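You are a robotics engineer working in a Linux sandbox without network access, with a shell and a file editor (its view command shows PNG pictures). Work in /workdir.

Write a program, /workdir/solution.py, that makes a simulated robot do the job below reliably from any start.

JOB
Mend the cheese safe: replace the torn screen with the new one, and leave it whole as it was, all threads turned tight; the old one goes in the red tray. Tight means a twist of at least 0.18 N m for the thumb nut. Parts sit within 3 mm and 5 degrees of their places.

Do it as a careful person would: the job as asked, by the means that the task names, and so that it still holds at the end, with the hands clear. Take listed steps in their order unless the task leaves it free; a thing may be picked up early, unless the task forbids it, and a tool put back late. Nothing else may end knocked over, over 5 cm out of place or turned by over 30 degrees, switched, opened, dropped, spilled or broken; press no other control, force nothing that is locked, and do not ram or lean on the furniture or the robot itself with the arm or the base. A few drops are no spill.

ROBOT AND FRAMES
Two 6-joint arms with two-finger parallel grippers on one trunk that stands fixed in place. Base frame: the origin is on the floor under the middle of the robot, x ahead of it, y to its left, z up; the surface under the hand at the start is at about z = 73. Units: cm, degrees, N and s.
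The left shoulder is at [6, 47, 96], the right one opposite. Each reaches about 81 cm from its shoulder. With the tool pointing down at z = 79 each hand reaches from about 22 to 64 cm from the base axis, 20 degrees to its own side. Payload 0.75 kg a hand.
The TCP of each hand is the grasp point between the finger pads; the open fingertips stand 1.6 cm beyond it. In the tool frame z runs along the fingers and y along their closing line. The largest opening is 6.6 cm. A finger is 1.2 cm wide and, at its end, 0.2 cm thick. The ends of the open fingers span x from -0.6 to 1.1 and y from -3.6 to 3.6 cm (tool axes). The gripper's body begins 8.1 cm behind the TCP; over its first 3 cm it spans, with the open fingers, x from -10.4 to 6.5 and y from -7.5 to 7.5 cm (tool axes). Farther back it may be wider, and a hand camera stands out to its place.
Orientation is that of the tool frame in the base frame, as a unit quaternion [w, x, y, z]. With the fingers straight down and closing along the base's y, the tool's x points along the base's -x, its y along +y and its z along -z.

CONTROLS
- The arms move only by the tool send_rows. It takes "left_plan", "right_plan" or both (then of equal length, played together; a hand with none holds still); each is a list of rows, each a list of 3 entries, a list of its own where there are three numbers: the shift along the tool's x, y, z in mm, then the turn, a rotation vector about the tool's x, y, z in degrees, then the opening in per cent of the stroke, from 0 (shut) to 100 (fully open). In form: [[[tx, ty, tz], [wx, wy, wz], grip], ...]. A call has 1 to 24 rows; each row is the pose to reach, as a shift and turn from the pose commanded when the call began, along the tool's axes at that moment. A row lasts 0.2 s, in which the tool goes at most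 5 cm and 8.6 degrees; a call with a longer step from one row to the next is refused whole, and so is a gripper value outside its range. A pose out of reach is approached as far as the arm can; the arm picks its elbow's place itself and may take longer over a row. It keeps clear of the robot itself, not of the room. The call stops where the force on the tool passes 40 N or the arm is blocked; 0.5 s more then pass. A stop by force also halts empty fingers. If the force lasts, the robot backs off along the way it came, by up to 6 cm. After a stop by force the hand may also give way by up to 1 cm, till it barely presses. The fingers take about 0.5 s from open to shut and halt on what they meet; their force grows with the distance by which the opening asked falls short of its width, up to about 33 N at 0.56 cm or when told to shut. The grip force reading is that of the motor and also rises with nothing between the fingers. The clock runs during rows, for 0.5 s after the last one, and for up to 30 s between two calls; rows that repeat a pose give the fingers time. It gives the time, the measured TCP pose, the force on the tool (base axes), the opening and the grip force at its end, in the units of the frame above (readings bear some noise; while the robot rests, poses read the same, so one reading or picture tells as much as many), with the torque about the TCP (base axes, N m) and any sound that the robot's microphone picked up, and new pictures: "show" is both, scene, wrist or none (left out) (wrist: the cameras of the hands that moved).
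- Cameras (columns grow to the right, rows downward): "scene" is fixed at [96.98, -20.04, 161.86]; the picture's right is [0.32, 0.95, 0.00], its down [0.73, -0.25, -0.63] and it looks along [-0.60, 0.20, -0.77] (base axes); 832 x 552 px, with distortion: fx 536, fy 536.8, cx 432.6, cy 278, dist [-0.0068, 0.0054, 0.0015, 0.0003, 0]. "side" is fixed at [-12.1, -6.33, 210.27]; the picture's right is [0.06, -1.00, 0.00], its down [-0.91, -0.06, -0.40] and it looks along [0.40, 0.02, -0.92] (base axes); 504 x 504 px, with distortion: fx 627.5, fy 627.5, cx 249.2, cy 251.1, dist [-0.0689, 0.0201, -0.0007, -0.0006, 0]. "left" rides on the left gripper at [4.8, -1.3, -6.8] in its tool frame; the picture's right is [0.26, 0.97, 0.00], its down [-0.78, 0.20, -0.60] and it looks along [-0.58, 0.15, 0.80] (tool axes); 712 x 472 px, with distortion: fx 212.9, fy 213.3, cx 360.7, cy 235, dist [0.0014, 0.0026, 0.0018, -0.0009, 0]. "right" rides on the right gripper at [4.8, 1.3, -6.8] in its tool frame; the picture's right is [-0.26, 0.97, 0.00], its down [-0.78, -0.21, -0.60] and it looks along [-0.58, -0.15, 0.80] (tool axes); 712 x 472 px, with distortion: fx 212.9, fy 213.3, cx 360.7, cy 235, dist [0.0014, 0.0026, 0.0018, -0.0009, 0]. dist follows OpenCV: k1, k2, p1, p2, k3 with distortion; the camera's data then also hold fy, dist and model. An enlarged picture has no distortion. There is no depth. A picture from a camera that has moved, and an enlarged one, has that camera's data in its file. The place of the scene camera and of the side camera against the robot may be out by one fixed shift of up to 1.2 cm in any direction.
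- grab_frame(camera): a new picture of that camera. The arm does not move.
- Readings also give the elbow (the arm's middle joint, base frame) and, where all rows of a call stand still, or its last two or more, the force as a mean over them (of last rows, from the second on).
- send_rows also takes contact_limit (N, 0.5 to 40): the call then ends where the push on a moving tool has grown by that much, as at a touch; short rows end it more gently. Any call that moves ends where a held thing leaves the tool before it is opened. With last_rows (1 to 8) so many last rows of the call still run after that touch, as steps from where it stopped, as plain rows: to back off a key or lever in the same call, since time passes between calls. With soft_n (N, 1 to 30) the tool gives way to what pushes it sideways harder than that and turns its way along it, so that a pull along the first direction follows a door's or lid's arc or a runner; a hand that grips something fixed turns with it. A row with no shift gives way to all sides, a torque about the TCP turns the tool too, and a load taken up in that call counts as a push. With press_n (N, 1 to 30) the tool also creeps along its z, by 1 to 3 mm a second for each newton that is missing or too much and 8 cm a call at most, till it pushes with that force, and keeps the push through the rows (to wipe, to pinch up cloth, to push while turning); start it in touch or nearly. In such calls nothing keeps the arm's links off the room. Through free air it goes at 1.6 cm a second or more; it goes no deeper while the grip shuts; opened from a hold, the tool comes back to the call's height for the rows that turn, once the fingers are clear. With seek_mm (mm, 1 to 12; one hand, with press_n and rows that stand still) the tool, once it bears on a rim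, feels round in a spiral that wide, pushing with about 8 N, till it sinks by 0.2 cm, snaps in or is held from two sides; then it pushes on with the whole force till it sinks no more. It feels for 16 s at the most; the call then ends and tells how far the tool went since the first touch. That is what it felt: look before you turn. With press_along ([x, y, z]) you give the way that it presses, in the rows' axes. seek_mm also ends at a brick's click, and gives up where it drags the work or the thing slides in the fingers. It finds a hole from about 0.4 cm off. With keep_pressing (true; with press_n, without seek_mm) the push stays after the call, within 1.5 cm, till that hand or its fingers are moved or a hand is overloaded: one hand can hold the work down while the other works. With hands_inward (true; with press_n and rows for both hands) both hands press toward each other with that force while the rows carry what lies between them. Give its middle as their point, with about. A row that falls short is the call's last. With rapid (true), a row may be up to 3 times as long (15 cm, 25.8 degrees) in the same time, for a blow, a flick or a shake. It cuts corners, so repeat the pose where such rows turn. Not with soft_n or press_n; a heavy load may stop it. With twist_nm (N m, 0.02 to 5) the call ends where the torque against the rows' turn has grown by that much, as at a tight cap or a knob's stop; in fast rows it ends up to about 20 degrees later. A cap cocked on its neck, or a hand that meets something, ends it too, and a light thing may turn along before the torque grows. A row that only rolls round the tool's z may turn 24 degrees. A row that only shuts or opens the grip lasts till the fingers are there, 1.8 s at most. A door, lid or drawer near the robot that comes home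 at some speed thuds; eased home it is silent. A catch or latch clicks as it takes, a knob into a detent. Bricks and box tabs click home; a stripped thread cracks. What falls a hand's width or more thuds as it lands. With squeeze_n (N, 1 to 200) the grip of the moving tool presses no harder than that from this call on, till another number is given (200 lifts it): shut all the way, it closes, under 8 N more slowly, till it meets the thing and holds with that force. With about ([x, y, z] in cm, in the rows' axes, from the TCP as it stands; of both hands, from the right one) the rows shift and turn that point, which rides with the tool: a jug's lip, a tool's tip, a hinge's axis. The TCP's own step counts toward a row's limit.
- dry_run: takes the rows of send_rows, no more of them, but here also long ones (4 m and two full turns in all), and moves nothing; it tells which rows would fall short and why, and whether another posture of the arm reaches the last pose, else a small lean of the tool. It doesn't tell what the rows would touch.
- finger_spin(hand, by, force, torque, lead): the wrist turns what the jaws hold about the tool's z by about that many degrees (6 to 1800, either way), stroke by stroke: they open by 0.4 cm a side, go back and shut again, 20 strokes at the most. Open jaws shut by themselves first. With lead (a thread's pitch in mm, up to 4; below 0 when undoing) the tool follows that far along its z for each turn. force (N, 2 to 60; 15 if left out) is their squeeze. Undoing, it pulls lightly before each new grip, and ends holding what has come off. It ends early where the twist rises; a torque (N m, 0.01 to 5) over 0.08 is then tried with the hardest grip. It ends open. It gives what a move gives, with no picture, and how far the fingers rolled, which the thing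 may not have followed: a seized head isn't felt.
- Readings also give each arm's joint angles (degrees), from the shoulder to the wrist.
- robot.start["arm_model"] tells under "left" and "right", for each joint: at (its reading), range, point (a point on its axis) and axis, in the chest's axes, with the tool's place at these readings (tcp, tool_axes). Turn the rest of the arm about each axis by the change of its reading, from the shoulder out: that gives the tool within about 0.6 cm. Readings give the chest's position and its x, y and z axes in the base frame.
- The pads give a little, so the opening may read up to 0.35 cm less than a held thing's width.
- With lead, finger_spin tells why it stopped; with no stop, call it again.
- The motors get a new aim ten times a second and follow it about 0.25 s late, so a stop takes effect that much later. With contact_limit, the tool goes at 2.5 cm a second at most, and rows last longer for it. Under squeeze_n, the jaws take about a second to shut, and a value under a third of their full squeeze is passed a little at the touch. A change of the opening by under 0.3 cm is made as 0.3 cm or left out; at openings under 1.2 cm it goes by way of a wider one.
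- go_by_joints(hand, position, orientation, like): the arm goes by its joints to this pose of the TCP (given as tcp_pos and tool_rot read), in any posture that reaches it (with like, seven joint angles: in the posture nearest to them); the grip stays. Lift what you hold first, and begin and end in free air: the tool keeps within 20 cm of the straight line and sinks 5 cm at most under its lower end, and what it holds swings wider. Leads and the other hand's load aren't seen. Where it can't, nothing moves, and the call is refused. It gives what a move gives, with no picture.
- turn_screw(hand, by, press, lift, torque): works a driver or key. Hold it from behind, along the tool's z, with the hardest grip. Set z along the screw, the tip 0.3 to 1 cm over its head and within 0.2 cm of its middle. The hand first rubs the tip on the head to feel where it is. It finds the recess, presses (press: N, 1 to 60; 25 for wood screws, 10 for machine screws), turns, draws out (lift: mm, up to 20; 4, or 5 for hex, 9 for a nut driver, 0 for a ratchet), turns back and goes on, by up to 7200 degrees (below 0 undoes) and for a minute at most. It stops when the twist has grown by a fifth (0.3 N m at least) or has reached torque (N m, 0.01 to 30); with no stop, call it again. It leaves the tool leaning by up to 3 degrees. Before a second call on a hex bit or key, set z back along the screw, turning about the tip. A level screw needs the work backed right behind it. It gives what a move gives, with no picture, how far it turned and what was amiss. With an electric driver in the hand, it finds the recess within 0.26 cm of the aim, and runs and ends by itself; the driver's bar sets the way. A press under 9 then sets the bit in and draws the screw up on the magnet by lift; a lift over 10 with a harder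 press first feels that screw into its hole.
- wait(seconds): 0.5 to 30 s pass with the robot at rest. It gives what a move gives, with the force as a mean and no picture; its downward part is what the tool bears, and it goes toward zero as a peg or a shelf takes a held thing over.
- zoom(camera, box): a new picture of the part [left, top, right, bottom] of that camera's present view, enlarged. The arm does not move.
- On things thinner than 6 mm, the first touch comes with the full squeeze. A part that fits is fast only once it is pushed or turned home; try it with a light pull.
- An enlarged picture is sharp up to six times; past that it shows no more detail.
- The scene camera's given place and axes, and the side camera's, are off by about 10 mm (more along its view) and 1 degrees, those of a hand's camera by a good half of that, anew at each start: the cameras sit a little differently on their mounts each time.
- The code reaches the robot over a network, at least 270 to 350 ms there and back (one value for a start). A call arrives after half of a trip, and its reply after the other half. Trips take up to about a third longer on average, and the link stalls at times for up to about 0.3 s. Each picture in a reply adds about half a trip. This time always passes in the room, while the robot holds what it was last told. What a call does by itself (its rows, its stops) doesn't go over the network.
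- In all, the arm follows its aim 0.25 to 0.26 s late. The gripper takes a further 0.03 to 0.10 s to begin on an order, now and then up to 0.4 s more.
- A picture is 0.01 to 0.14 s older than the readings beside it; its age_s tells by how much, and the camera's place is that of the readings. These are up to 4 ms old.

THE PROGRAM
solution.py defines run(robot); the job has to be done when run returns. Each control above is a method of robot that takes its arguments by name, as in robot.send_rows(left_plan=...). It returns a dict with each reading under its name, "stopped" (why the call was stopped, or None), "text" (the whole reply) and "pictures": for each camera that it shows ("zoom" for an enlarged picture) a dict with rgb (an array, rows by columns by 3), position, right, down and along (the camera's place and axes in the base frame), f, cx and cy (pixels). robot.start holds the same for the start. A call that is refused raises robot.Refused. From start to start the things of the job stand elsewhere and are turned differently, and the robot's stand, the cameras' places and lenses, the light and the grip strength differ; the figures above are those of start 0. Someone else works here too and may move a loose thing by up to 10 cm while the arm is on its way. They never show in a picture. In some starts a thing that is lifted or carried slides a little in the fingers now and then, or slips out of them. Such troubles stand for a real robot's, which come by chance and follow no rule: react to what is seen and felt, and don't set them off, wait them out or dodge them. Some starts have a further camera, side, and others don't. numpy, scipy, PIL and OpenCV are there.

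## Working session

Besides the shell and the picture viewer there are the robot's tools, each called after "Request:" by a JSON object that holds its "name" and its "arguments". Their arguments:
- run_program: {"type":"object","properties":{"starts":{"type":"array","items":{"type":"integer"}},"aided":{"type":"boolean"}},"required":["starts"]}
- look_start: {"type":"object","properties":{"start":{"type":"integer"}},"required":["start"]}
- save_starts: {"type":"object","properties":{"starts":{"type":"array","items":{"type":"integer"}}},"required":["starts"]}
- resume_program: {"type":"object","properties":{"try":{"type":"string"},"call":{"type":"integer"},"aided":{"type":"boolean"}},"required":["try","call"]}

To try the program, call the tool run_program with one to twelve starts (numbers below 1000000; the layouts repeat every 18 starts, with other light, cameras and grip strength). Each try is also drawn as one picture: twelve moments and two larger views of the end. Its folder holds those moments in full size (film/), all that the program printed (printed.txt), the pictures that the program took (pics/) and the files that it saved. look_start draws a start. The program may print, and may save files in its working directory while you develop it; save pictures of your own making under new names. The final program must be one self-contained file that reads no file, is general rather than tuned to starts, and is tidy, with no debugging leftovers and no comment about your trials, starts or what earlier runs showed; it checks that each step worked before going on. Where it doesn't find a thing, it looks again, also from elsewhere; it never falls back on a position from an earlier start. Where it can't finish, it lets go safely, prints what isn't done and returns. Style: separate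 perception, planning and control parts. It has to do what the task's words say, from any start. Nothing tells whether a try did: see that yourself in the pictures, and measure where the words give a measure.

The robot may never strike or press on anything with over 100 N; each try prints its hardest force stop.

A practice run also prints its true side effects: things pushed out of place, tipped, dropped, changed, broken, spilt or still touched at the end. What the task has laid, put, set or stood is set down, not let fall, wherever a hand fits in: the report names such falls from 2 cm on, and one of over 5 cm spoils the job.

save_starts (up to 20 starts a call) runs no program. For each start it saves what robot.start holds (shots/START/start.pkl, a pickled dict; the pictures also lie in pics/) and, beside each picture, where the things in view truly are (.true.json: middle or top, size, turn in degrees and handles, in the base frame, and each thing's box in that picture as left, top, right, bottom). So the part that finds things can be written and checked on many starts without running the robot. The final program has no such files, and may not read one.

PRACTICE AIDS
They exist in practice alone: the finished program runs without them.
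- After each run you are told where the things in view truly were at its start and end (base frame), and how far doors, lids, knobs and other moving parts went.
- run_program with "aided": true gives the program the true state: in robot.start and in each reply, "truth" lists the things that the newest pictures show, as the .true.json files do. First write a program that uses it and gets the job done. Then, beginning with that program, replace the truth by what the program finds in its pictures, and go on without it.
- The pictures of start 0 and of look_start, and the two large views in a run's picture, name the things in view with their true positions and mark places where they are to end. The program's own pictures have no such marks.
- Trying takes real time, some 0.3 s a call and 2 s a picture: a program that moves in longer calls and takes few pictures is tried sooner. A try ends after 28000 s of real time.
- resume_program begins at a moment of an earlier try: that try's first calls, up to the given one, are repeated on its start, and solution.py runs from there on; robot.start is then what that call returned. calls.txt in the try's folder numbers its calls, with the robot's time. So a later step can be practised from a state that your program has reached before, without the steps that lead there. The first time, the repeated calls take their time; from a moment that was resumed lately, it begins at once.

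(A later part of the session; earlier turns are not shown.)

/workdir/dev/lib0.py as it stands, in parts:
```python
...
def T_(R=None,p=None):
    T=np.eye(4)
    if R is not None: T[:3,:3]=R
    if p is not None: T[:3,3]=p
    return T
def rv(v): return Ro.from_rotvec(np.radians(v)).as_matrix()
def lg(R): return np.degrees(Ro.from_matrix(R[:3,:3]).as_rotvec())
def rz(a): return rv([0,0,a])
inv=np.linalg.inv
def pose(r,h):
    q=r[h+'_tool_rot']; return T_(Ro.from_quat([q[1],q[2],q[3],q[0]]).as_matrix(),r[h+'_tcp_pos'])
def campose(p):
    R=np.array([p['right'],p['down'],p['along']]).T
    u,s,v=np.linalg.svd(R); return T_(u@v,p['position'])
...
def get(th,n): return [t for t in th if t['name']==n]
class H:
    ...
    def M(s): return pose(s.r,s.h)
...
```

```bash
cd /workdir/dev; cat > vis0.py <<'E'
import numpy as np, cv2
from scipy.ndimage import map_coordinates
from lib0 import *
class Pic:
    def __init__(s,p):
        s.rgb=np.asarray(p['rgb']); s.fx=p['f']; s.fy=p.get('fy',p['f']); s.cx=p['cx']; s.cy=p['cy']
        s.k=np.array(p.get('dist',np.zeros(5))); s.T=campose(p); s.h,s.w=s.rgb.shape[:2]
        s.img=cv2.GaussianBlur(s.rgb.astype(np.float32),(0,0),0.7)
    def proj(s,P):
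        z=np.maximum(P[...,2],1e-3); x=P[...,0]/z; y=P[...,1]/z; r=np.minimum(x*x+y*y,8); k=s.k
        g=1+r*(k[0]+r*k[1])
        return np.stack([s.fx*(x*g+2*k[2]*x*y+k[3]*(r+2*x*x))+s.cx, s.fy*(y*g+k[2]*(r+2*y*y)+2*k[3]*x*y)+s.cy],-1)
    def ray(s,uv):
        K=np.array([[s.fx,0,s.cx],[0,s.fy,s.cy],[0,0,1]])
        n=cv2.undistortPoints(np.array(uv,float).reshape(-1,1,2),K,s.k).reshape(-1,2)
        return np.c_[n,np.ones(len(n))]
    def sample(s,uv):
        sh=uv.shape[:-1]; m=uv.reshape(sh[0],-1,2).astype(np.float32)
        return cv2.remap(s.img,m[...,0],m[...,1],cv2.INTER_LINEAR,borderMode=cv2.BORDER_REPLICATE).reshape(*sh,3)
def xf(T,P): return P@T[:3,:3].T+T[:3,3]
def box(x,y,z): return ('box',np.array([x[0],y[0],z[0]],float),np.array([x[1],y[1],z[1]],float))
def cyl(x,y,r,z): return ('cyl',np.array([x-r,y-r,z[0]],float),np.array([x+r,y+r,z[1]],float))
def edges(parts,eye,step):
    P,D,N=[],[],[]
    for kind,lo,hi in parts:
        if kind=='box':
            for a in range(3):
                b,c=(a+1)%3,(a+2)%3
                for sb in(0,1):
                    for sc in (0,1):
                        vb=(hi if sb else lo)[b]; vc=(hi if sc else lo)[c]
                        fb=(eye[b]-vb)*(2*sb-1)>0; fc=(eye[c]-vc)*(2*sc-1)>0
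                        if not(fb or fc): continue
                        n=max(1,int((hi[a]-lo[a])/step)); p=np.zeros((n,3)); p[:,a]=lo[a]+(hi[a]-lo[a])*(np.arange(n)+.5)/n; p[:,b]=vb; p[:,c]=vc
                        P.append(p); D.append(np.tile(np.eye(3)[a],(n,1))); N.append(np.full(n,fb and fc))
        else:
            c=(lo+hi)/2; r=(hi-lo)[0]/2; n=max(12,int(2*np.pi*r/step*2)); a=np.arange(n)*2*np.pi/n
            u=np.c_[np.cos(a),np.sin(a),0*a]; t=np.c_[-np.sin(a),np.cos(a),0*a]
            for z,sg in((hi[2],1),(lo[2],-1)):
                p=np.r_[c[:2],z]+r*u; side=((eye-p)*u).sum(1)>0; cap=(eye[2]-z)*sg>0
                ok=side!=cap
                P.append(p[ok]); D.append(t[ok]); N.append(np.zeros(ok.sum(),bool))
    return np.vstack(P),np.vstack(D),np.concatenate(N)
def hidden(parts,eye,P,grow=-0.02):
    d=P-eye; hid=np.zeros(len(P),bool); d=np.where(abs(d)<1e-9,1e-9,d)
    for kind,lo,hi in parts:
        a=(lo-grow-eye)/d; b=(hi+grow-eye)/d; t0=np.minimum(a,b); t1=np.maximum(a,b)
        if kind=='box': n,f=t0.max(1),t1.min(1)
        else:
            c=(lo+hi)/2; r=(hi-lo)[0]/2+grow; o=(eye-c)[:2]; A=(d[:,:2]**2).sum(1); B=d[:,:2]@o; q=B*B-A*(o@o-r*r)
            sq=np.sqrt(np.maximum(q,0)); n=np.maximum((-B-sq)/A,t0[:,2]); f=np.where(q>0,np.minimum((-B+sq)/A,t1[:,2]),-1)
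        hid|=(n<f)&(n<1)&(f>0)
    return hid
def search(pic,uv,nrm,R,K=3,dark=55):
    s=np.arange(-R-2,R+2.01,1.0); tg=np.c_[-nrm[:,1],nrm[:,0]]
    prof=sum(pic.sample(uv[:,None]+s[None,:,None]*nrm[:,None]+k*tg[:,None]) for k in(-1.5,0,1.5))/3
    g=np.linalg.norm(prof[:,2:]-prof[:,:-2],axis=2)/2
    mid=g[:,1:-1]; pk=(mid>=g[:,:-2])&(mid>g[:,2:])&(mid>2.5)
    v=prof.max(2); pk&=np.minimum(v[:,:-4],v[:,4:])>dark
    sub=0.5*(g[:,:-2]-g[:,2:])/np.minimum(g[:,:-2]-2*mid+g[:,2:],-1e-6)
    sc=np.where(pk,mid,0); idx=np.argsort(-sc,1)[:,:K]
    off=np.take_along_axis(s[2:-2]+np.clip(sub,-.5,.5),idx,1); st=np.take_along_axis(sc,idx,1)
    return np.where((st>0)&(st>0.2*st[:,:1]),off,1e3)
def fit(pic,parts,T,radii=(25,12,6,3),step=0.4,crease=False,dbg=None):
    "T: object in camera"
    T=T.copy()
    for R in radii:
        eye=inv(T)[:3,3]; P,D,C=edges(parts,eye,step)
        Pc=xf(T,P); uv=pic.proj(Pc)
        ok=~hidden(parts,eye,P)&(Pc[:,2]>2)&(uv[:,0]>4)&(uv[:,0]<pic.w-5)&(uv[:,1]>4)&(uv[:,1]<pic.h-5)
        if not crease and R>3: ok&=~C
        P,D,uv=P[ok],D[ok],uv[ok]
        t=pic.proj(xf(T,P+0.01*D))-uv; t/=np.linalg.norm(t,axis=1)[:,None]; n=np.c_[t[:,1],-t[:,0]]
        cand=search(pic,uv,n,R)
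        for sc in np.geomspace(R*0.7,max(R*0.15,0.5),8):
            u=pic.proj(xf(T,P)); cur=((u-uv)*n).sum(1); e=cand-cur[:,None]; e=e[np.arange(len(e)),abs(e).argmin(1)]
            J=np.zeros((len(P),6))
            for k in range(6):
                d=np.zeros(6); d[k]=0.01
                J[:,k]=((pic.proj(xf(T@T_(rv(d[3:]),d[:3]),P))-u)*n).sum(1)/0.01
            w=np.where(abs(e)<500,1/(1+(e/sc)**2)**2,0)
            Hh=J.T@(J*w[:,None]); d=np.linalg.solve(Hh+np.eye(6)*0.3,J.T@(w*e)); T=T@T_(rv(d[3:]),d[:3])
    inl=abs(e)<1
    if dbg is not None:
        im=cv2.resize(pic.rgb,None,fx=dbg,fy=dbg,interpolation=cv2.INTER_CUBIC)
        for p,i in zip(pic.proj(xf(T,P)),inl): cv2.circle(im,tuple(int(round(v*16)) for v in (p+.5)*dbg-.5),16,(0,255,0) if i else (255,0,255),-1,cv2.LINE_AA,4)
        pic.dbg=im
    return T,Hh,inl.sum(),len(e),np.sqrt(np.mean(e[inl]**2))
def safe_frame(t): return T_(rz(t['yaw']+90),[t['centre'][0],t['centre'][1],73])
ROOF=[box((-9.6,9.6),(-9.6,9.6),(15.2,16.2))]
NUTS=[cyl(-7.75,7.75,1.28,(16.2,17.8)),cyl(7.75,-7.75,1.28,(16.2,17.8))]
KNOB=[cyl(0,0,1.3,(17.6,19.2))]
E
cat > t1.py <<'E'
from vis0 import *
import sys
from PIL import Image
np.set_printoptions(precision=2,suppress=True,linewidth=200)
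res={}
for s in (0,3,7):
    st,out=pickle.load(open(f'../runs/004_start{s}/data.pkl','rb'))
    S=safe_frame(get(st['truth'],'cheese safe')[0]); ims=[]; res[s]=[]
    for h,C,r in out:
        if 'zoom' in h: continue
        pic=Pic(r['pictures'][h]); T0=inv(pic.T)@S
        T,Hh,ni,n,rms=fit(pic,ROOF+NUTS,T0,dbg=1)
        Tc=S@inv(T); M=pose(r,h); X=inv(M)@pic.T; Tt=Tc@inv(X)
        if s==0: print(s,h,ni,n,round(rms,2),'dp',Tt[:3,3]-M[:3,3],'dr',lg(Tt@inv(M)),'sd',np.sqrt(np.diag(inv(Hh+1e-6*np.eye(6))))*0.4)
        ims.append(pic.dbg); res[s].append((h,C,M,X,r[h+'_joint angles'],r[h+'_force'],T,Hh,ni,rms))
    Image.fromarray(np.vstack([np.hstack(ims[i:i+2]) for i in (0,2,22)])).save(f'/tmp/f{s}.png')
pickle.dump(res,open('res1.pkl','wb'))
E
python3 t1.py
```

```text
0 left 246 287 0.26 dp [0.25 0.62 0.25] dr [-2.85  4.34  3.47] sd [0.03 0.02 0.02 0.08 0.06 0.04]
0 left 100 151 0.11 dp [-0.13  0.36  0.04] dr [-2.91  3.69  3.24] sd [0.02 0.03 0.01 0.15 0.1  0.06]
0 left 269 328 0.25 dp [-0.05  0.33  0.55] dr [-3.24  3.89  3.18] sd [0.02 0.02 0.01 0.05 0.05 0.02]
0 left 184 306 0.32 dp [-0.06  0.95  0.22] dr [-4.67  4.1   2.28] sd [0.03 0.02 0.01 0.07 0.14 0.05]
0 left 201 275 0.3 dp [-0.18  0.75 -0.28] dr [-2.22  3.79  4.21] sd [0.02 0.02 0.01 0.07 0.05 0.04]
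0 left 119 252 0.41 dp [ 1.47  1.96 -1.46] dr [-8.83  5.61 -0.8 ] sd [0.04 0.04 0.02 0.13 0.16 0.08]
0 left 122 264 0.3 dp [-0.49  0.07  0.03] dr [-2.12 -0.22  3.83] sd [0.02 0.02 0.01 0.07 0.12 0.05]
0 left 153 254 0.29 dp [ 0.55  1.49 -0.86] dr [-7.53  3.19  2.35] sd [0.03 0.04 0.02 0.14 0.12 0.04]
0 left 119 310 0.41 dp [-1.72 -1.21  1.13] dr [ 2.19 -1.33  5.27] sd [0.06 0.06 0.04 0.13 0.17 0.1 ]
0 left 138 242 0.43 dp [1.62 0.6  1.81] dr [-1.81  8.87  3.67] sd [0.04 0.03 0.02 0.1  0.15 0.08]
0 left 111 157 0.21 dp [-0.21  0.33 -0.  ] dr [-2.92  3.42  3.45] sd [0.03 0.02 0.01 0.11 0.09 0.05]
0 left 139 173 0.29 dp [-0.1   1.12 -0.32] dr [-3.09  3.31  4.18] sd [0.02 0.01 0.01 0.08 0.05 0.07]
0 left 125 178 0.25 dp [-0.44  0.61  0.39] dr [-3.14  3.5   1.99] sd [0.03 0.03 0.01 0.14 0.13 0.07]
0 left 122 248 0.35 dp [0.26 0.61 0.31] dr [-3.78  4.87  1.88] sd [0.02 0.03 0.01 0.12 0.06 0.05]
0 left 165 199 0.31 dp [-0.34  0.78  0.75] dr [-4.57  2.67  2.4 ] sd [0.02 0.02 0.01 0.07 0.12 0.07]
0 left 156 205 0.26 dp [-0.39  0.86 -0.31] dr [-2.74  3.74  3.38] sd [0.03 0.02 0.01 0.1  0.08 0.06]
0 left 93 228 0.27 dp [ 0.45  1.34 -0.28] dr [-6.38  3.46  3.06] sd [0.03 0.04 0.01 0.19 0.09 0.05]
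0 left 220 255 0.28 dp [ 0.05  0.67 -0.  ] dr [-2.51  3.9   4.04] sd [0.02 0.01 0.01 0.05 0.04 0.03]
0 left 199 247 0.19 dp [-0.36  0.22  0.51] dr [-3.14  3.24  2.36] sd [0.02 0.03 0.01 0.1  0.08 0.03]
0 left 130 217 0.42 dp [ 0.59  1.11 -0.38] dr [-3.13  4.87  2.9 ] sd [0.02 0.02 0.02 0.1  0.08 0.07]
0 left 148 307 0.41 dp [ 1.45 -0.98  0.02] dr [2.56 5.26 3.46] sd [0.03 0.03 0.01 0.13 0.1  0.06]
0 left 160 278 0.4 dp [1.06 0.97 0.08] dr [-4.13  5.45  2.56] sd [0.03 0.03 0.01 0.12 0.08 0.07]
0 right 185 201 0.24 dp [-0.85  0.81  0.47] dr [-2.18 -1.77  0.77] sd [0.03 0.02 0.01 0.09 0.06 0.06]
0 right 240 286 0.27 dp [-0.63 -0.12  0.22] dr [-1.5  -1.73  0.98] sd [0.02 0.02 0.01 0.07 0.05 0.03]
0 right 247 353 0.27 dp [-0.51 -0.21  0.13] dr [-1.24 -1.87  1.38] sd [0.03 0.03 0.02 0.07 0.06 0.04]
0 right 271 353 0.36 dp [-0.21 -0.48 -0.06] dr [-1.49 -1.68  1.95] sd [0.03 0.03 0.01 0.05 0.07 0.06]
0 right 248 301 0.29 dp [-0.71  0.1   0.35] dr [-1.6  -1.75  0.7 ] sd [0.02 0.02 0.01 0.08 0.05 0.04]
0 right 234 261 0.31 dp [-0.48 -0.23  0.08] dr [-1.84 -1.43  1.29] sd [0.02 0.02 0.01 0.06 0.07 0.05]
0 right 222 350 0.39 dp [-1.28  0.36  0.56] dr [-2.48 -2.78 -0.05] sd [0.04 0.02 0.02 0.08 0.07 0.04]
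0 right 227 313 0.32 dp [-0.44 -0.2   0.29] dr [-1.91 -1.38  1.17] sd [0.02 0.03 0.01 0.07 0.07 0.04]
0 right 260 304 0.3 dp [-0.73 -0.02  0.22] dr [-1.1  -2.03  0.96] sd [0.03 0.02 0.01 0.06 0.05 0.05]
0 right 239 354 0.4 dp [-0.64  0.39  0.75] dr [-2.59 -1.35  0.11] sd [0.04 0.03 0.02 0.09 0.09 0.04]
0 right 203 249 0.29 dp [-0.54 -0.14  0.1 ] dr [-1.98 -1.49  1.28] sd [0.02 0.02 0.01 0.06 0.07 0.05]
0 right 264 305 0.33 dp [-0.27 -0.48 -0.34] dr [-1.53 -1.69  1.49] sd [0.02 0.02 0.01 0.04 0.06 0.06]
0 right 274 339 0.34 dp [-0.67  0.12  0.3 ] dr [-1.92 -1.36  1.76] sd [0.02 0.02 0.01 0.06 0.06 0.03]
0 right 226 323 0.3 dp [-0.83 -0.18  0.24] dr [-2.   -2.02  1.05] sd [0.02 0.03 0.01 0.06 0.08 0.05]
0 right 256 308 0.35 dp [-0.59 -0.15  0.21] dr [-1.66 -1.75  1.  ] sd [0.02 0.02 0.01 0.07 0.06 0.04]
0 right 213 308 0.31 dp [-0.01 -0.42 -0.21] dr [-1.56 -1.59  1.46] sd [0.02 0.03 0.01 0.05 0.08 0.06]
0 right 194 223 0.34 dp [-0.64  0.24  0.35] dr [-1.75 -1.55  1.01] sd [0.02 0.02 0.01 0.07 0.06 0.06]
0 right 236 305 0.3 dp [-0.7   0.1   0.38] dr [-1.8  -1.56  0.85] sd [0.02 0.02 0.01 0.08 0.05 0.04]
0 right 265 307 0.3 dp [ 0.01 -0.53  0.23] dr [-1.49 -1.4   1.42] sd [0.03 0.03 0.02 0.06 0.09 0.05]
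0 right 257 323 0.31 dp [-0.68 -0.08  0.18] dr [-1.73 -1.77  1.16] sd [0.02 0.02 0.01 0.06 0.05 0.03]
0 right 155 284 0.42 dp [ 0.27 -0.01 -0.28] dr [-1.21 -0.8   1.74] sd [0.03 0.03 0.01 0.09 0.11 0.07]
0 right 124 274 0.4 dp [1.99 0.05 1.48] dr [-2.35  8.36  1.4 ] sd [0.03 0.03 0.01 0.09 0.12 0.05]
```

View /tmp/f0.png

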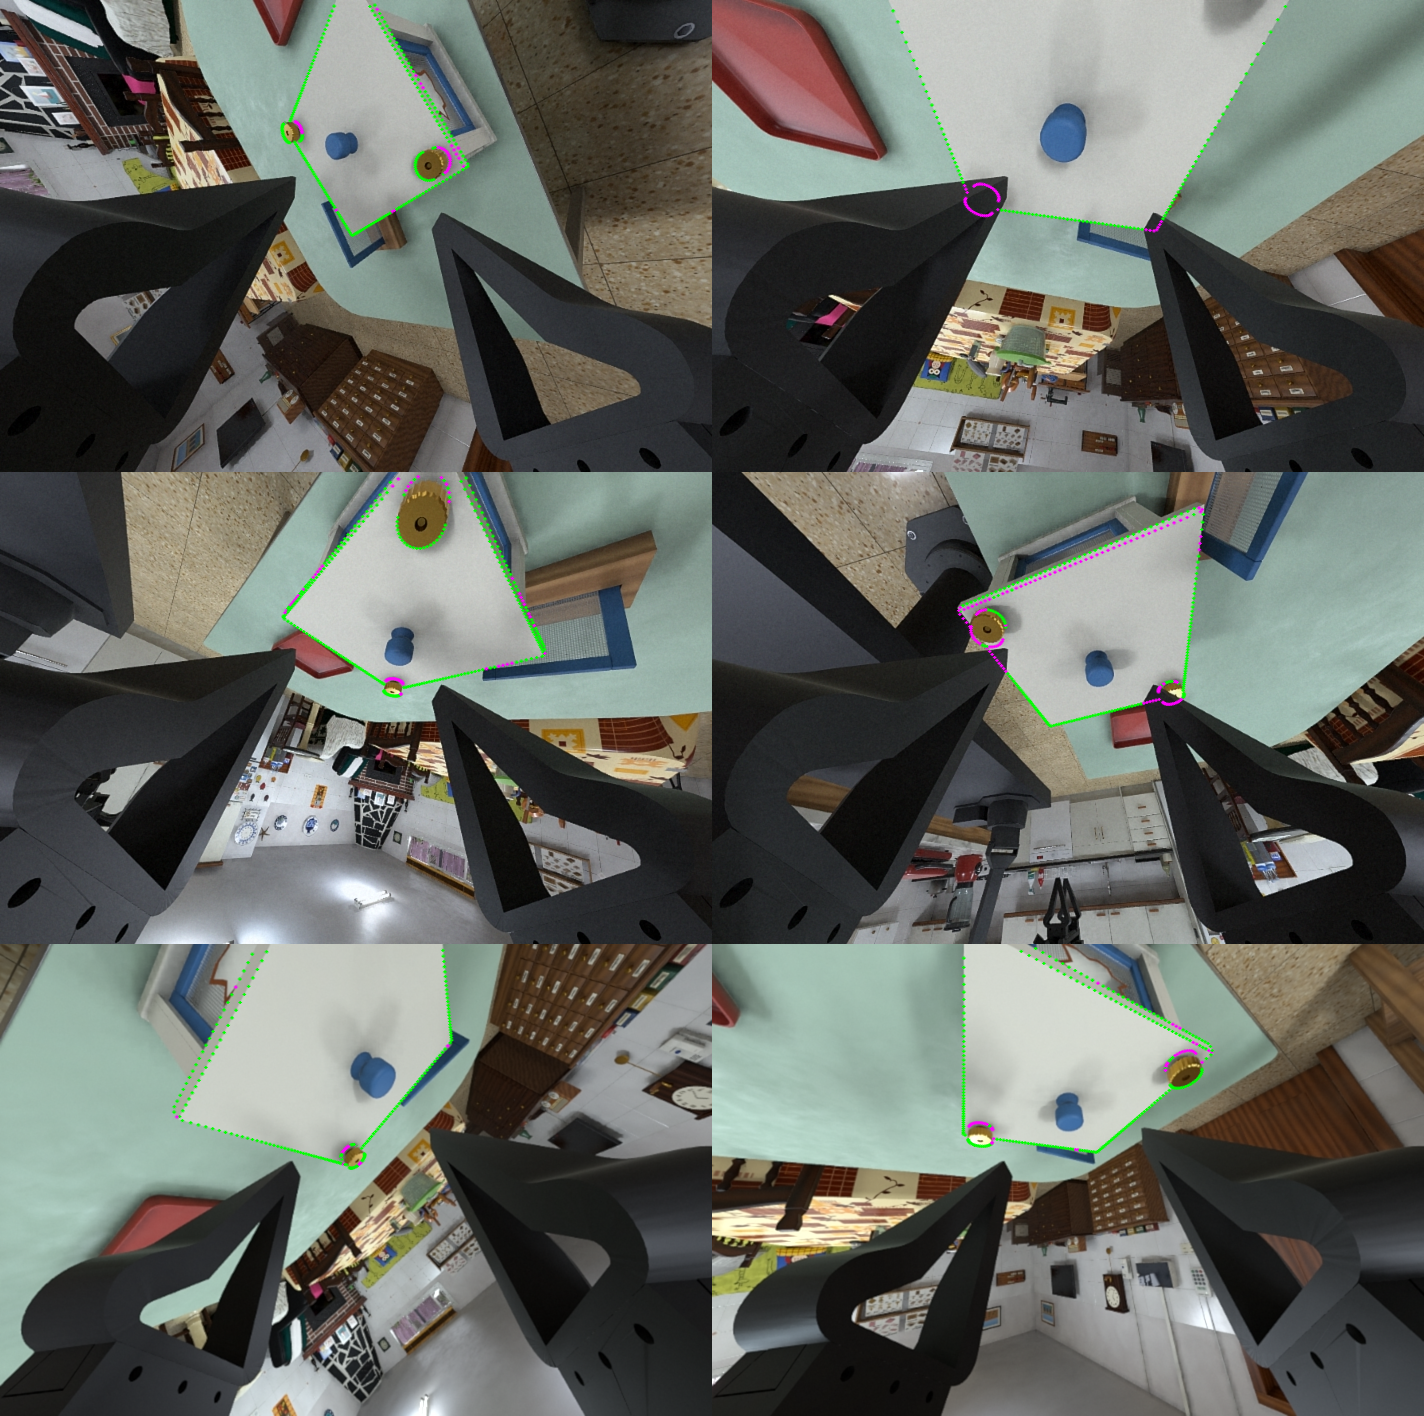

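```bash
cd /workdir/dev; cat >> lib0.py <<'E'
class Kin:
    def __init__(s,start,h):
        m=start['arm_model'][h]; ix=[0,1,3,4,5,6]; o=np.array([0,0,96.])
        s.q0=np.array(m['at'])[ix]; s.pt=np.array(m['point'])[ix]+o; s.ax=np.array(m['axis'])[ix]; s.ax/=np.linalg.norm(s.ax,axis=1)[:,None]
        u,_,v=np.linalg.svd(np.array(m['tool_axes']).T); s.T0=T_(u@v,np.array(m['tcp'])+o); s.rng=np.array(m['range'])[ix]
    def fk(s,q,jac=False):
        T=np.eye(4); A=[];P=[]
        for i in range(6):
            A.append(T[:3,:3]@s.ax[i]); P.append(T[:3,:3]@s.pt[i]+T[:3,3])
            R=rv(s.ax[i]*(q[i]-s.q0[i])); T=T@T_(R,s.pt[i]-R@s.pt[i])
        T=T@s.T0
        if not jac: return T
        A=np.array(A);P=np.array(P)
        return T,np.vstack([np.radians(np.cross(A,T[:3,3]-P)).T,A.T])
    def ik(s,T,q):
        q=np.array(q,float)
        for i in range(30):
            F,J=s.fk(q,True); e=np.r_[T[:3,3]-F[:3,3],lg(T@inv(F))]
            if abs(e).max()<1e-4: break
            d=np.linalg.solve(J.T@J+1e-5*np.eye(6),J.T@e); q+=d*min(1,20/abs(d).max())
        return q
def q6(r,h): return np.array(r[h+'_joint angles'])[[0,1,3,4,5,6]]
E
cat > t2.py <<'E'
from vis0 import *
np.set_printoptions(precision=2,suppress=True,linewidth=200)
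NUT=[cyl(-7.75,7.75,1.28,(16.8,17.8)),cyl(7.75,-7.75,1.28,(16.8,17.8))]
res={}
for s in (0,3,7):
    st,out=pickle.load(open(f'../runs/004_start{s}/data.pkl','rb'))
    S=safe_frame(get(st['truth'],'cheese safe')[0])
    for hh in('left','right'):
      err=np.zeros(6); 
      for rep in range(3):
        L=[]
        for h,C,r in out:
            if h!=hh: continue
            pic=Pic(r['pictures'][h]); M=pose(r,h); X=inv(M)@pic.T
            Mt=T_(rv(err[3:])@M[:3,:3],M[:3,3]+err[:3])
            T,Hh,ni,n,rms=fit(pic,ROOF+NUT,inv(Mt@X)@S,radii=(25,12,6,3) if rep<1 else (12,6,3,3))
            Tt=S@inv(T)@inv(X)
            L.append(dict(C=C,M=M,X=X,q=q6(r,h),F=r[h+'_force'],Tq=r[h+'_wrist_torque'],T=T,H=Hh,fr=ni/n,e=np.r_[Tt[:3,3]-M[:3,3],lg(Tt@inv(M))]))
        err=np.median([l['e'] for l in L],0)
      print(s,hh,err,np.std([l['e'] for l in L],0),np.array([l['fr'] for l in L]))
      res[s,hh]=(st,S,L)
pickle.dump(res,open('res1.pkl','wb'))
E
python3 t2.py
cat > t3.py <<'E'
from vis0 import *
from scipy.optimize import least_squares
np.set_printoptions(precision=2,suppress=True,linewidth=200)
res=pickle.load(open('res1.pkl','rb'))
for (s,h),(st,S,L) in res.items():
    K=Kin(st,h)
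    for l in L: l['qq']=K.ik(l['M'],l['q']); l['qc']=K.ik(l['C'],l['q'])
    print(s,h,'q vs ik',np.abs([l['qq']-l['q'] for l in L]).max(0))
    def pred(x,l,mode):
        if mode=='joint': M=K.fk(l['qq']+x[12:18])
        elif mode=='base': M=T_(rv(x[15:18])@l['M'][:3,:3],l['M'][:3,3]+x[12:15])
        elif mode=='both': M=K.fk(l['qq']+x[12:18]); M=T_(rv(x[21:24])@M[:3,:3],M[:3,3]+x[18:21])
        return M@l['X']@T_(rv(x[3:6]),x[:3]), S@T_(rz(x[8]),[x[6],x[7],0])
    def f(x,mode):
        o=[]
        for l in L:
            c,Sx=pred(x,l,mode); D=inv(l['T'])@inv(c)@Sx
            Dd=np.r_[D[:3,3],lg(D)]
            Cv=inv(l['H']+1e-6*np.eye(6))*1.0+np.diag([.03,.03,.03,.1,.1,.1])**2
            o.append(np.linalg.cholesky(inv(Cv)).T@Dd)
        return np.r_[np.concatenate(o),x[:3]/0.5,x[3:6]/0.6,x[6:8]/0.05,x[8]/0.4,x[9:12],x[12:]/5]
    for mode in('joint','base','both'):
        r=least_squares(f,np.zeros(24),args=(mode,),loss='soft_l1')
        E=[]
        for l in L:
            c,Sx=pred(r.x,l,mode); Xx=l['X']@T_(rv(r.x[3:6]),r.x[:3]); a=c@inv(Xx); b=Sx@inv(l['T'])@inv(Xx); E.append(np.r_[b[:3,3]-a[:3,3],lg(b@inv(a))])
        print('  ',mode,round(r.cost),r.x[:6],r.x[12:],'res',np.median(np.abs(E),0)*1.48)
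E
python3 t3.py
```

```text
0 left [-0.27  0.6   0.24 -3.06  3.5   2.92] [0.37 0.41 0.4  0.87 1.12 0.87] [0.7  0.66 0.63 0.57 0.78 0.87 0.68 0.9  0.67 0.55 0.73 0.93 0.77 0.85 0.85 0.67 0.76 0.68 0.85 0.92 0.88 0.87]
0 right [-0.57 -0.17  0.18 -1.6  -1.72  1.23] [0.26 0.27 0.2  0.24 0.32 0.31] [0.95 0.92 0.72 0.8  0.91 0.95 0.7  0.8  0.92 0.82 0.92 0.86 0.69 0.85 0.9  0.75 0.95 0.85 0.92 0.87 0.87 0.74]
3 left [-1.04 -0.15  0.83  0.47 -0.88 -0.99] [0.36 0.31 0.2  0.61 1.13 0.58] [0.75 0.92 0.86 0.5  0.5  0.52 0.65 0.94 0.94 0.86 0.91 0.91 0.78 0.8  0.7  0.36 0.98 0.5  0.55 0.82 0.93 0.81]
3 right [ 0.41 -0.65  0.37  0.03  1.83  0.36] [0.34 0.48 0.39 1.41 1.05 0.88] [0.82 0.84 0.86 0.97 0.77 0.69 0.95 0.69 0.8  0.96 0.92 0.63 0.85 0.7  0.89 0.99 0.75 0.98 0.55 0.56 0.48 0.68]
7 left [-0.    0.04  0.12  2.65 -1.66 -1.97] [0.15 0.12 0.24 0.26 0.41 0.33] [0.83 0.95 0.83 0.66 0.53 0.74 0.88 0.9  0.92 0.86 0.93 0.87 0.91 0.85 0.79 0.76 0.89 0.76 0.92 0.69 0.89 0.85]
7 right [-0.38 -0.33  0.58  1.9   2.65 -2.12] [0.24 0.23 0.3  0.29 0.36 0.38] [0.93 0.89 0.87 0.8  0.87 0.95 0.81 0.86 0.86 0.84 0.81 0.72 0.9  0.8  0.89 0.86 0.97 0.84 0.92 0.86 0.98 0.84]
0 left q vs ik [0.1  0.11 0.16 0.16 0.17 0.17]
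   joint 144 [-0.32 -0.01 -0.21 -0.07 -0.13 -0.06] [-1.89 -0.21 -0.01  4.21  0.85  1.3   0.    0.    0.    0.    0.    0.  ] res [0.14 0.08 0.1  0.31 0.42 0.15]
   base 409 [-0.43 -0.65 -0.01 -1.18 -0.2   2.24] [-0.03  0.83  0.45 -4.51  4.82  5.29  0.    0.    0.    0.    0.    0.  ] res [0.18 0.3  0.31 0.65 0.61 0.67]
   both 112 [-0.5  -0.05 -0.31 -0.35  0.3   0.27] [-1.32 -0.02 -0.23  3.62  0.95  0.82  0.2   0.64 -0.07 -1.12  0.77  0.26] res [0.09 0.12 0.07 0.25 0.24 0.12]
0 right q vs ik [0.09 0.12 0.2  0.17 0.14 0.14]
   joint 50 [-0.   -0.07 -0.73  0.   -0.11 -0.08] [ 0.65  0.54 -0.77 -1.8   0.53 -0.84  0.    0.    0.    0.    0.    0.  ] res [0.03 0.04 0.05 0.09 0.07 0.06]
   base 141 [ 0.11 -0.07 -0.4   0.43 -1.03  1.21] [-0.22  0.04  0.14 -1.89 -2.87  3.18  0.    0.    0.    0.    0.    0.  ] res [0.17 0.1  0.18 0.42 0.33 0.34]
   both 49 [-0.   -0.04 -0.78 -0.   -0.11 -0.09] [ 0.54  0.42 -0.59 -1.89  0.53 -1.   -0.04  0.21 -0.04  0.17  0.13 -0.1 ] res [0.03 0.03 0.04 0.08 0.08 0.06]
3 left q vs ik [0.08 0.1  0.12 0.26 0.17 0.19]
   joint 193 [-0.44  0.31 -0.83 -0.04 -0.18 -0.12] [ 0.35 -0.54  0.73 -0.63 -0.39 -0.99  0.    0.    0.    0.    0.    0.  ] res [0.11 0.15 0.12 0.38 0.19 0.09]
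   base 196 [-0.17  0.55 -0.85  0.33 -1.01 -0.22] [-0.42 -0.15 -0.03  0.92 -1.41 -0.32  0.    0.    0.    0.    0.    0.  ] res [0.29 0.21 0.1  0.41 0.6  0.13]
   both 175 [-0.23  0.37 -0.65  0.25 -0.7  -0.38] [ 0.24 -0.82  0.86 -0.4  -0.43 -0.84 -0.28 -0.18 -0.11  0.57 -0.61  0.54] res [0.2  0.17 0.12 0.35 0.46 0.17]
3 right q vs ik [0.08 0.12 0.18 0.19 0.18 0.22]
   joint 173 [-0.11  0.49 -0.26 -0.48 -0.19 -0.13] [-1.12  0.32 -0.45  2.24  1.1  -1.34  0.    0.    0.    0.    0.    0.  ] res [0.13 0.11 0.07 0.3  0.35 0.11]
   base 284 [-0.24 -0.    0.14 -0.68  2.16 -3.72] [ 0.28 -0.68  0.48  1.69  3.6  -3.95  0.    0.    0.    0.    0.    0.  ] res [0.31 0.22 0.25 0.35 0.85 0.37]
   both 165 [-0.08  0.38 -0.24 -0.57 -0.23 -0.17] [-0.87  0.55 -0.29  2.15  0.96 -1.48  0.3  -0.16  0.4   0.31  0.14  0.15] res [0.11 0.14 0.07 0.27 0.32 0.1 ]
7 left q vs ik [0.08 0.11 0.15 0.35 0.19 0.47]
   joint 76 [ 0.12  0.2  -0.2  -0.03 -0.01 -0.  ] [ 0.63  0.08  0.17 -2.38  0.68 -1.7   0.    0.    0.    0.    0.    0.  ] res [0.12 0.11 0.05 0.25 0.28 0.11]
   base 198 [ 0.13  0.08 -0.04 -0.17  0.17 -0.92] [-0.06 -0.    0.02  3.19 -2.21 -3.41  0.    0.    0.    0.    0.    0.  ] res [0.16 0.1  0.16 0.37 0.39 0.35]
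   both 66 [ 0.17  0.2  -0.2   0.01 -0.11 -0.08] [ 0.26 -0.01  0.32 -2.18  0.66 -1.54 -0.08 -0.6   0.02  0.22 -0.35 -0.15] res [0.14 0.09 0.05 0.18 0.23 0.09]
7 right q vs ik [0.11 0.12 0.14 0.17 0.18 0.16]
   joint 54 [ 0.25  0.29 -0.55  0.05 -0.2  -0.15] [-0.99 -0.18  0.05  2.89  0.03  1.71  0.    0.    0.    0.    0.    0.  ] res [0.04 0.07 0.04 0.21 0.1  0.08]
   base 221 [ 0.23  0.33 -0.51  0.07  0.63 -1.52] [-0.1  -0.31 -0.02  2.87  3.38 -4.24  0.    0.    0.    0.    0.    0.  ] res [0.17 0.19 0.29 0.63 0.36 0.27]
   both 49 [ 0.26  0.27 -0.49  0.11 -0.21 -0.15] [-0.55  0.01 -0.02  2.99 -0.04  1.84  0.26 -0.48  0.17 -0.02 -0.19  0.14] res [0.05 0.05 0.05 0.2  0.13 0.09]
```

```bash
cd /workdir/dev; cat > t4.py <<'E'
from vis0 import *
np.set_printoptions(precision=2,suppress=True,linewidth=200)
res=pickle.load(open('res1.pkl','rb'))
for (s,h),(st,S,L) in res.items():
    K=Kin(st,h); D=[];V=[]
    for i,l in enumerate(L):
        qq=K.ik(l['M'],l['q']); qc=K.ik(l['C'],l['q'])
        if i==0: continue
        Cp=L[i-1]['C']; C=l['C']; a=0.85
        Cm=T_(rv(lg(C@inv(Cp))*a)@Cp[:3,:3],Cp[:3,3]+a*(C[:3,3]-Cp[:3,3]))
        v=qc-K.ik(Cm,qc); D.append(qq-qc); V.append(v)
        if s==0 and h=='right': print(qq-qc, v, (K.fk(qq,True)[1].T@np.r_[np.array(l['F'])/100,np.radians(l['Tq'])])*57.3)
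    D=np.array(D);V=np.array(V)
    f=lambda m:np.array([np.median(D[m[:,j],j]) for j in range(6)])
    print(s,h,'pos',f(V>.3),'neg',f(V<-.3))
E
python3 t4.py
```

```text
0 left pos [-0.08 -0.34 -0.24 -0.39  0.   -0.2 ] neg [ 0.27  0.65  0.54 -0.33  0.01  0.37]
[ 0.24 -0.41  0.62  0.   -0.06  0.38] [ -0.47   0.99  -3.16   2.68   3.48 -11.88] [-0.13  1.46  4.45  0.31  3.32  0.06]
[ 0.4   1.02 -0.43 -0.35  0.48  0.46] [-0.19 -1.53  2.27  0.85 -0.42 -1.42] [ 0.66 -0.06 -3.64  0.04 -2.7   0.06]
[ 0.27  0.5   0.15 -0.02 -0.37  0.25] [ -2.06  -0.89   1.56   6.7    0.04 -14.1 ] [-0.52  0.37 -3.32  0.22 -2.01  0.02]
[-0.08 -0.29  0.51 -0.18  0.    0.08] [  1.49   5.94 -11.44  -1.57   9.7    9.53] [-1.5   1.87  4.64  0.27  3.59 -0.08]
[-0.03 -0.14  0.15  0.03 -0.01  0.01] [-2.44  0.78 -0.38  4.64 -0.58 -7.97] [ 0.74 -1.75 -2.95  0.26 -1.66  0.08]
[ 0.22 -0.59  0.74 -0.22 -0.03  0.66] [ 3.25  0.75 -0.51 -4.76  2.12 -1.75] [-1.18  0.57  2.91  0.48  2.28  0.14]
[ 0.16 -0.66  0.9  -0.35 -0.05  0.04] [-2.89  0.63 -1.34  4.72  0.14  2.51] [ 0.86  0.53  2.44  0.16  2.1  -0.15]
[ 0.38  0.81  0.09 -0.44  0.3   0.15] [ 3.1   0.15  0.27 -4.21  0.28  6.04] [ 0.73  0.75 -2.47 -0.17 -2.3  -0.05]
[ 0.12 -0.26  0.19  0.03  0.36  0.15] [-0.62  0.81 -1.05 -0.49  1.41 -4.62] [-1.07  1.21  3.33  0.5   2.4   0.13]
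[-0.13  0.43 -0.65 -0.38  0.53  0.58] [-2.51  0.44  0.1   4.91 -2.02 -2.41] [ 0.09 -1.09 -2.51  0.02 -1.47  0.07]
[-0.07 -0.38  0.3   0.09  0.18  0.48] [-2.    1.73 -2.84  2.84  5.59 -7.17] [ 1.88  1.03  3.96 -0.5   3.02  0.08]
[-0.25  0.69  0.15  0.34 -0.14 -0.4 ] [ 1.08 -0.28  0.6  -1.23 -0.85 16.44] [-1.77 -0.13 -3.82  0.21 -2.84 -0.08]
[-0.13  0.84 -0.26 -0.08  0.32  0.66] [ 1.58 -0.96  0.96 -5.04 -1.77 -5.53] [ 0.2   0.04 -3.62  0.17 -2.74  0.17]
[-0.02 -0.56  0.82 -0.28 -0.02  0.09] [ 1.14  0.63 -0.77 -1.13 -0.17  1.64] [-0.37 -0.18  2.67  0.03  2.27 -0.06]
[-0.18 -0.64  0.9   0.38 -0.16 -0.1 ] [ -3.13   2.83  -4.61   2.58   5.54 -13.21] [ 1.37  1.03  3.98 -0.33  2.98  0.03]
[ 0.05 -0.51  0.9  -0.32 -0.15  0.21] [ 3.77  3.29 -6.1  -3.81 10.03 16.81] [-1.25  0.5   3.4   0.42  2.44 -0.05]
[ 0.19 -0.15 -0.14 -0.25  0.53  0.45] [-0.51  2.04 -3.36  2.37  2.42 -2.43] [-1.1   2.43  4.81  0.28  3.47  0.09]
[ 0.26  0.72  0.65 -0.19  0.2   0.32] [ -1.76  -0.2   -1.47   3.98   2.66 -13.34] [0.33 2.12 1.64 0.02 0.43 0.03]
[-0.07 -0.52 -0.1  -0.16  0.25 -0.04] [ 1.37  0.93  0.28 -4.37 -1.18 11.89] [-0.56 -1.34 -0.68 -0.19  0.06 -0.04]
[ 0.14 -0.3  -0.19 -0.47  0.28  0.64] [-0.75  0.32 -0.07  0.76 -0.53 -1.23] [-0.   -1.2   0.19  0.01  0.57  0.04]
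[ 0.1  -0.42  0.39  0.33  0.26 -0.06] [-0.13  0.55 -1.   -0.26  0.79 -4.23] [0.2  1.09 4.18 0.28 2.72 0.06]
0 right pos [-0.05 -0.41 -0.06 -0.19  0.09  0.08] neg [ 0.14  0.84  0.62 -0.18  0.28  0.42]
3 left pos [-0.13 -0.39 -0.07  0.11 -0.02 -0.24] neg [0.11 0.69 0.58 0.04 0.18 0.39]
3 right pos [-0.14 -0.01 -0.52 -0.25  0.15 -0.15] neg [ 0.16  1.13  0.21 -0.3   0.4   0.41]
7 left pos [-0.04 -0.44 -0.18 -0.18 -0.09 -0.01] neg [0.17 0.66 0.58 0.2  0.18 0.25]
7 right pos [-0.22 -0.21 -0.38  0.22  0.26 -0.48] neg [0.17 0.74 0.24 0.36 0.19 0.26]
```

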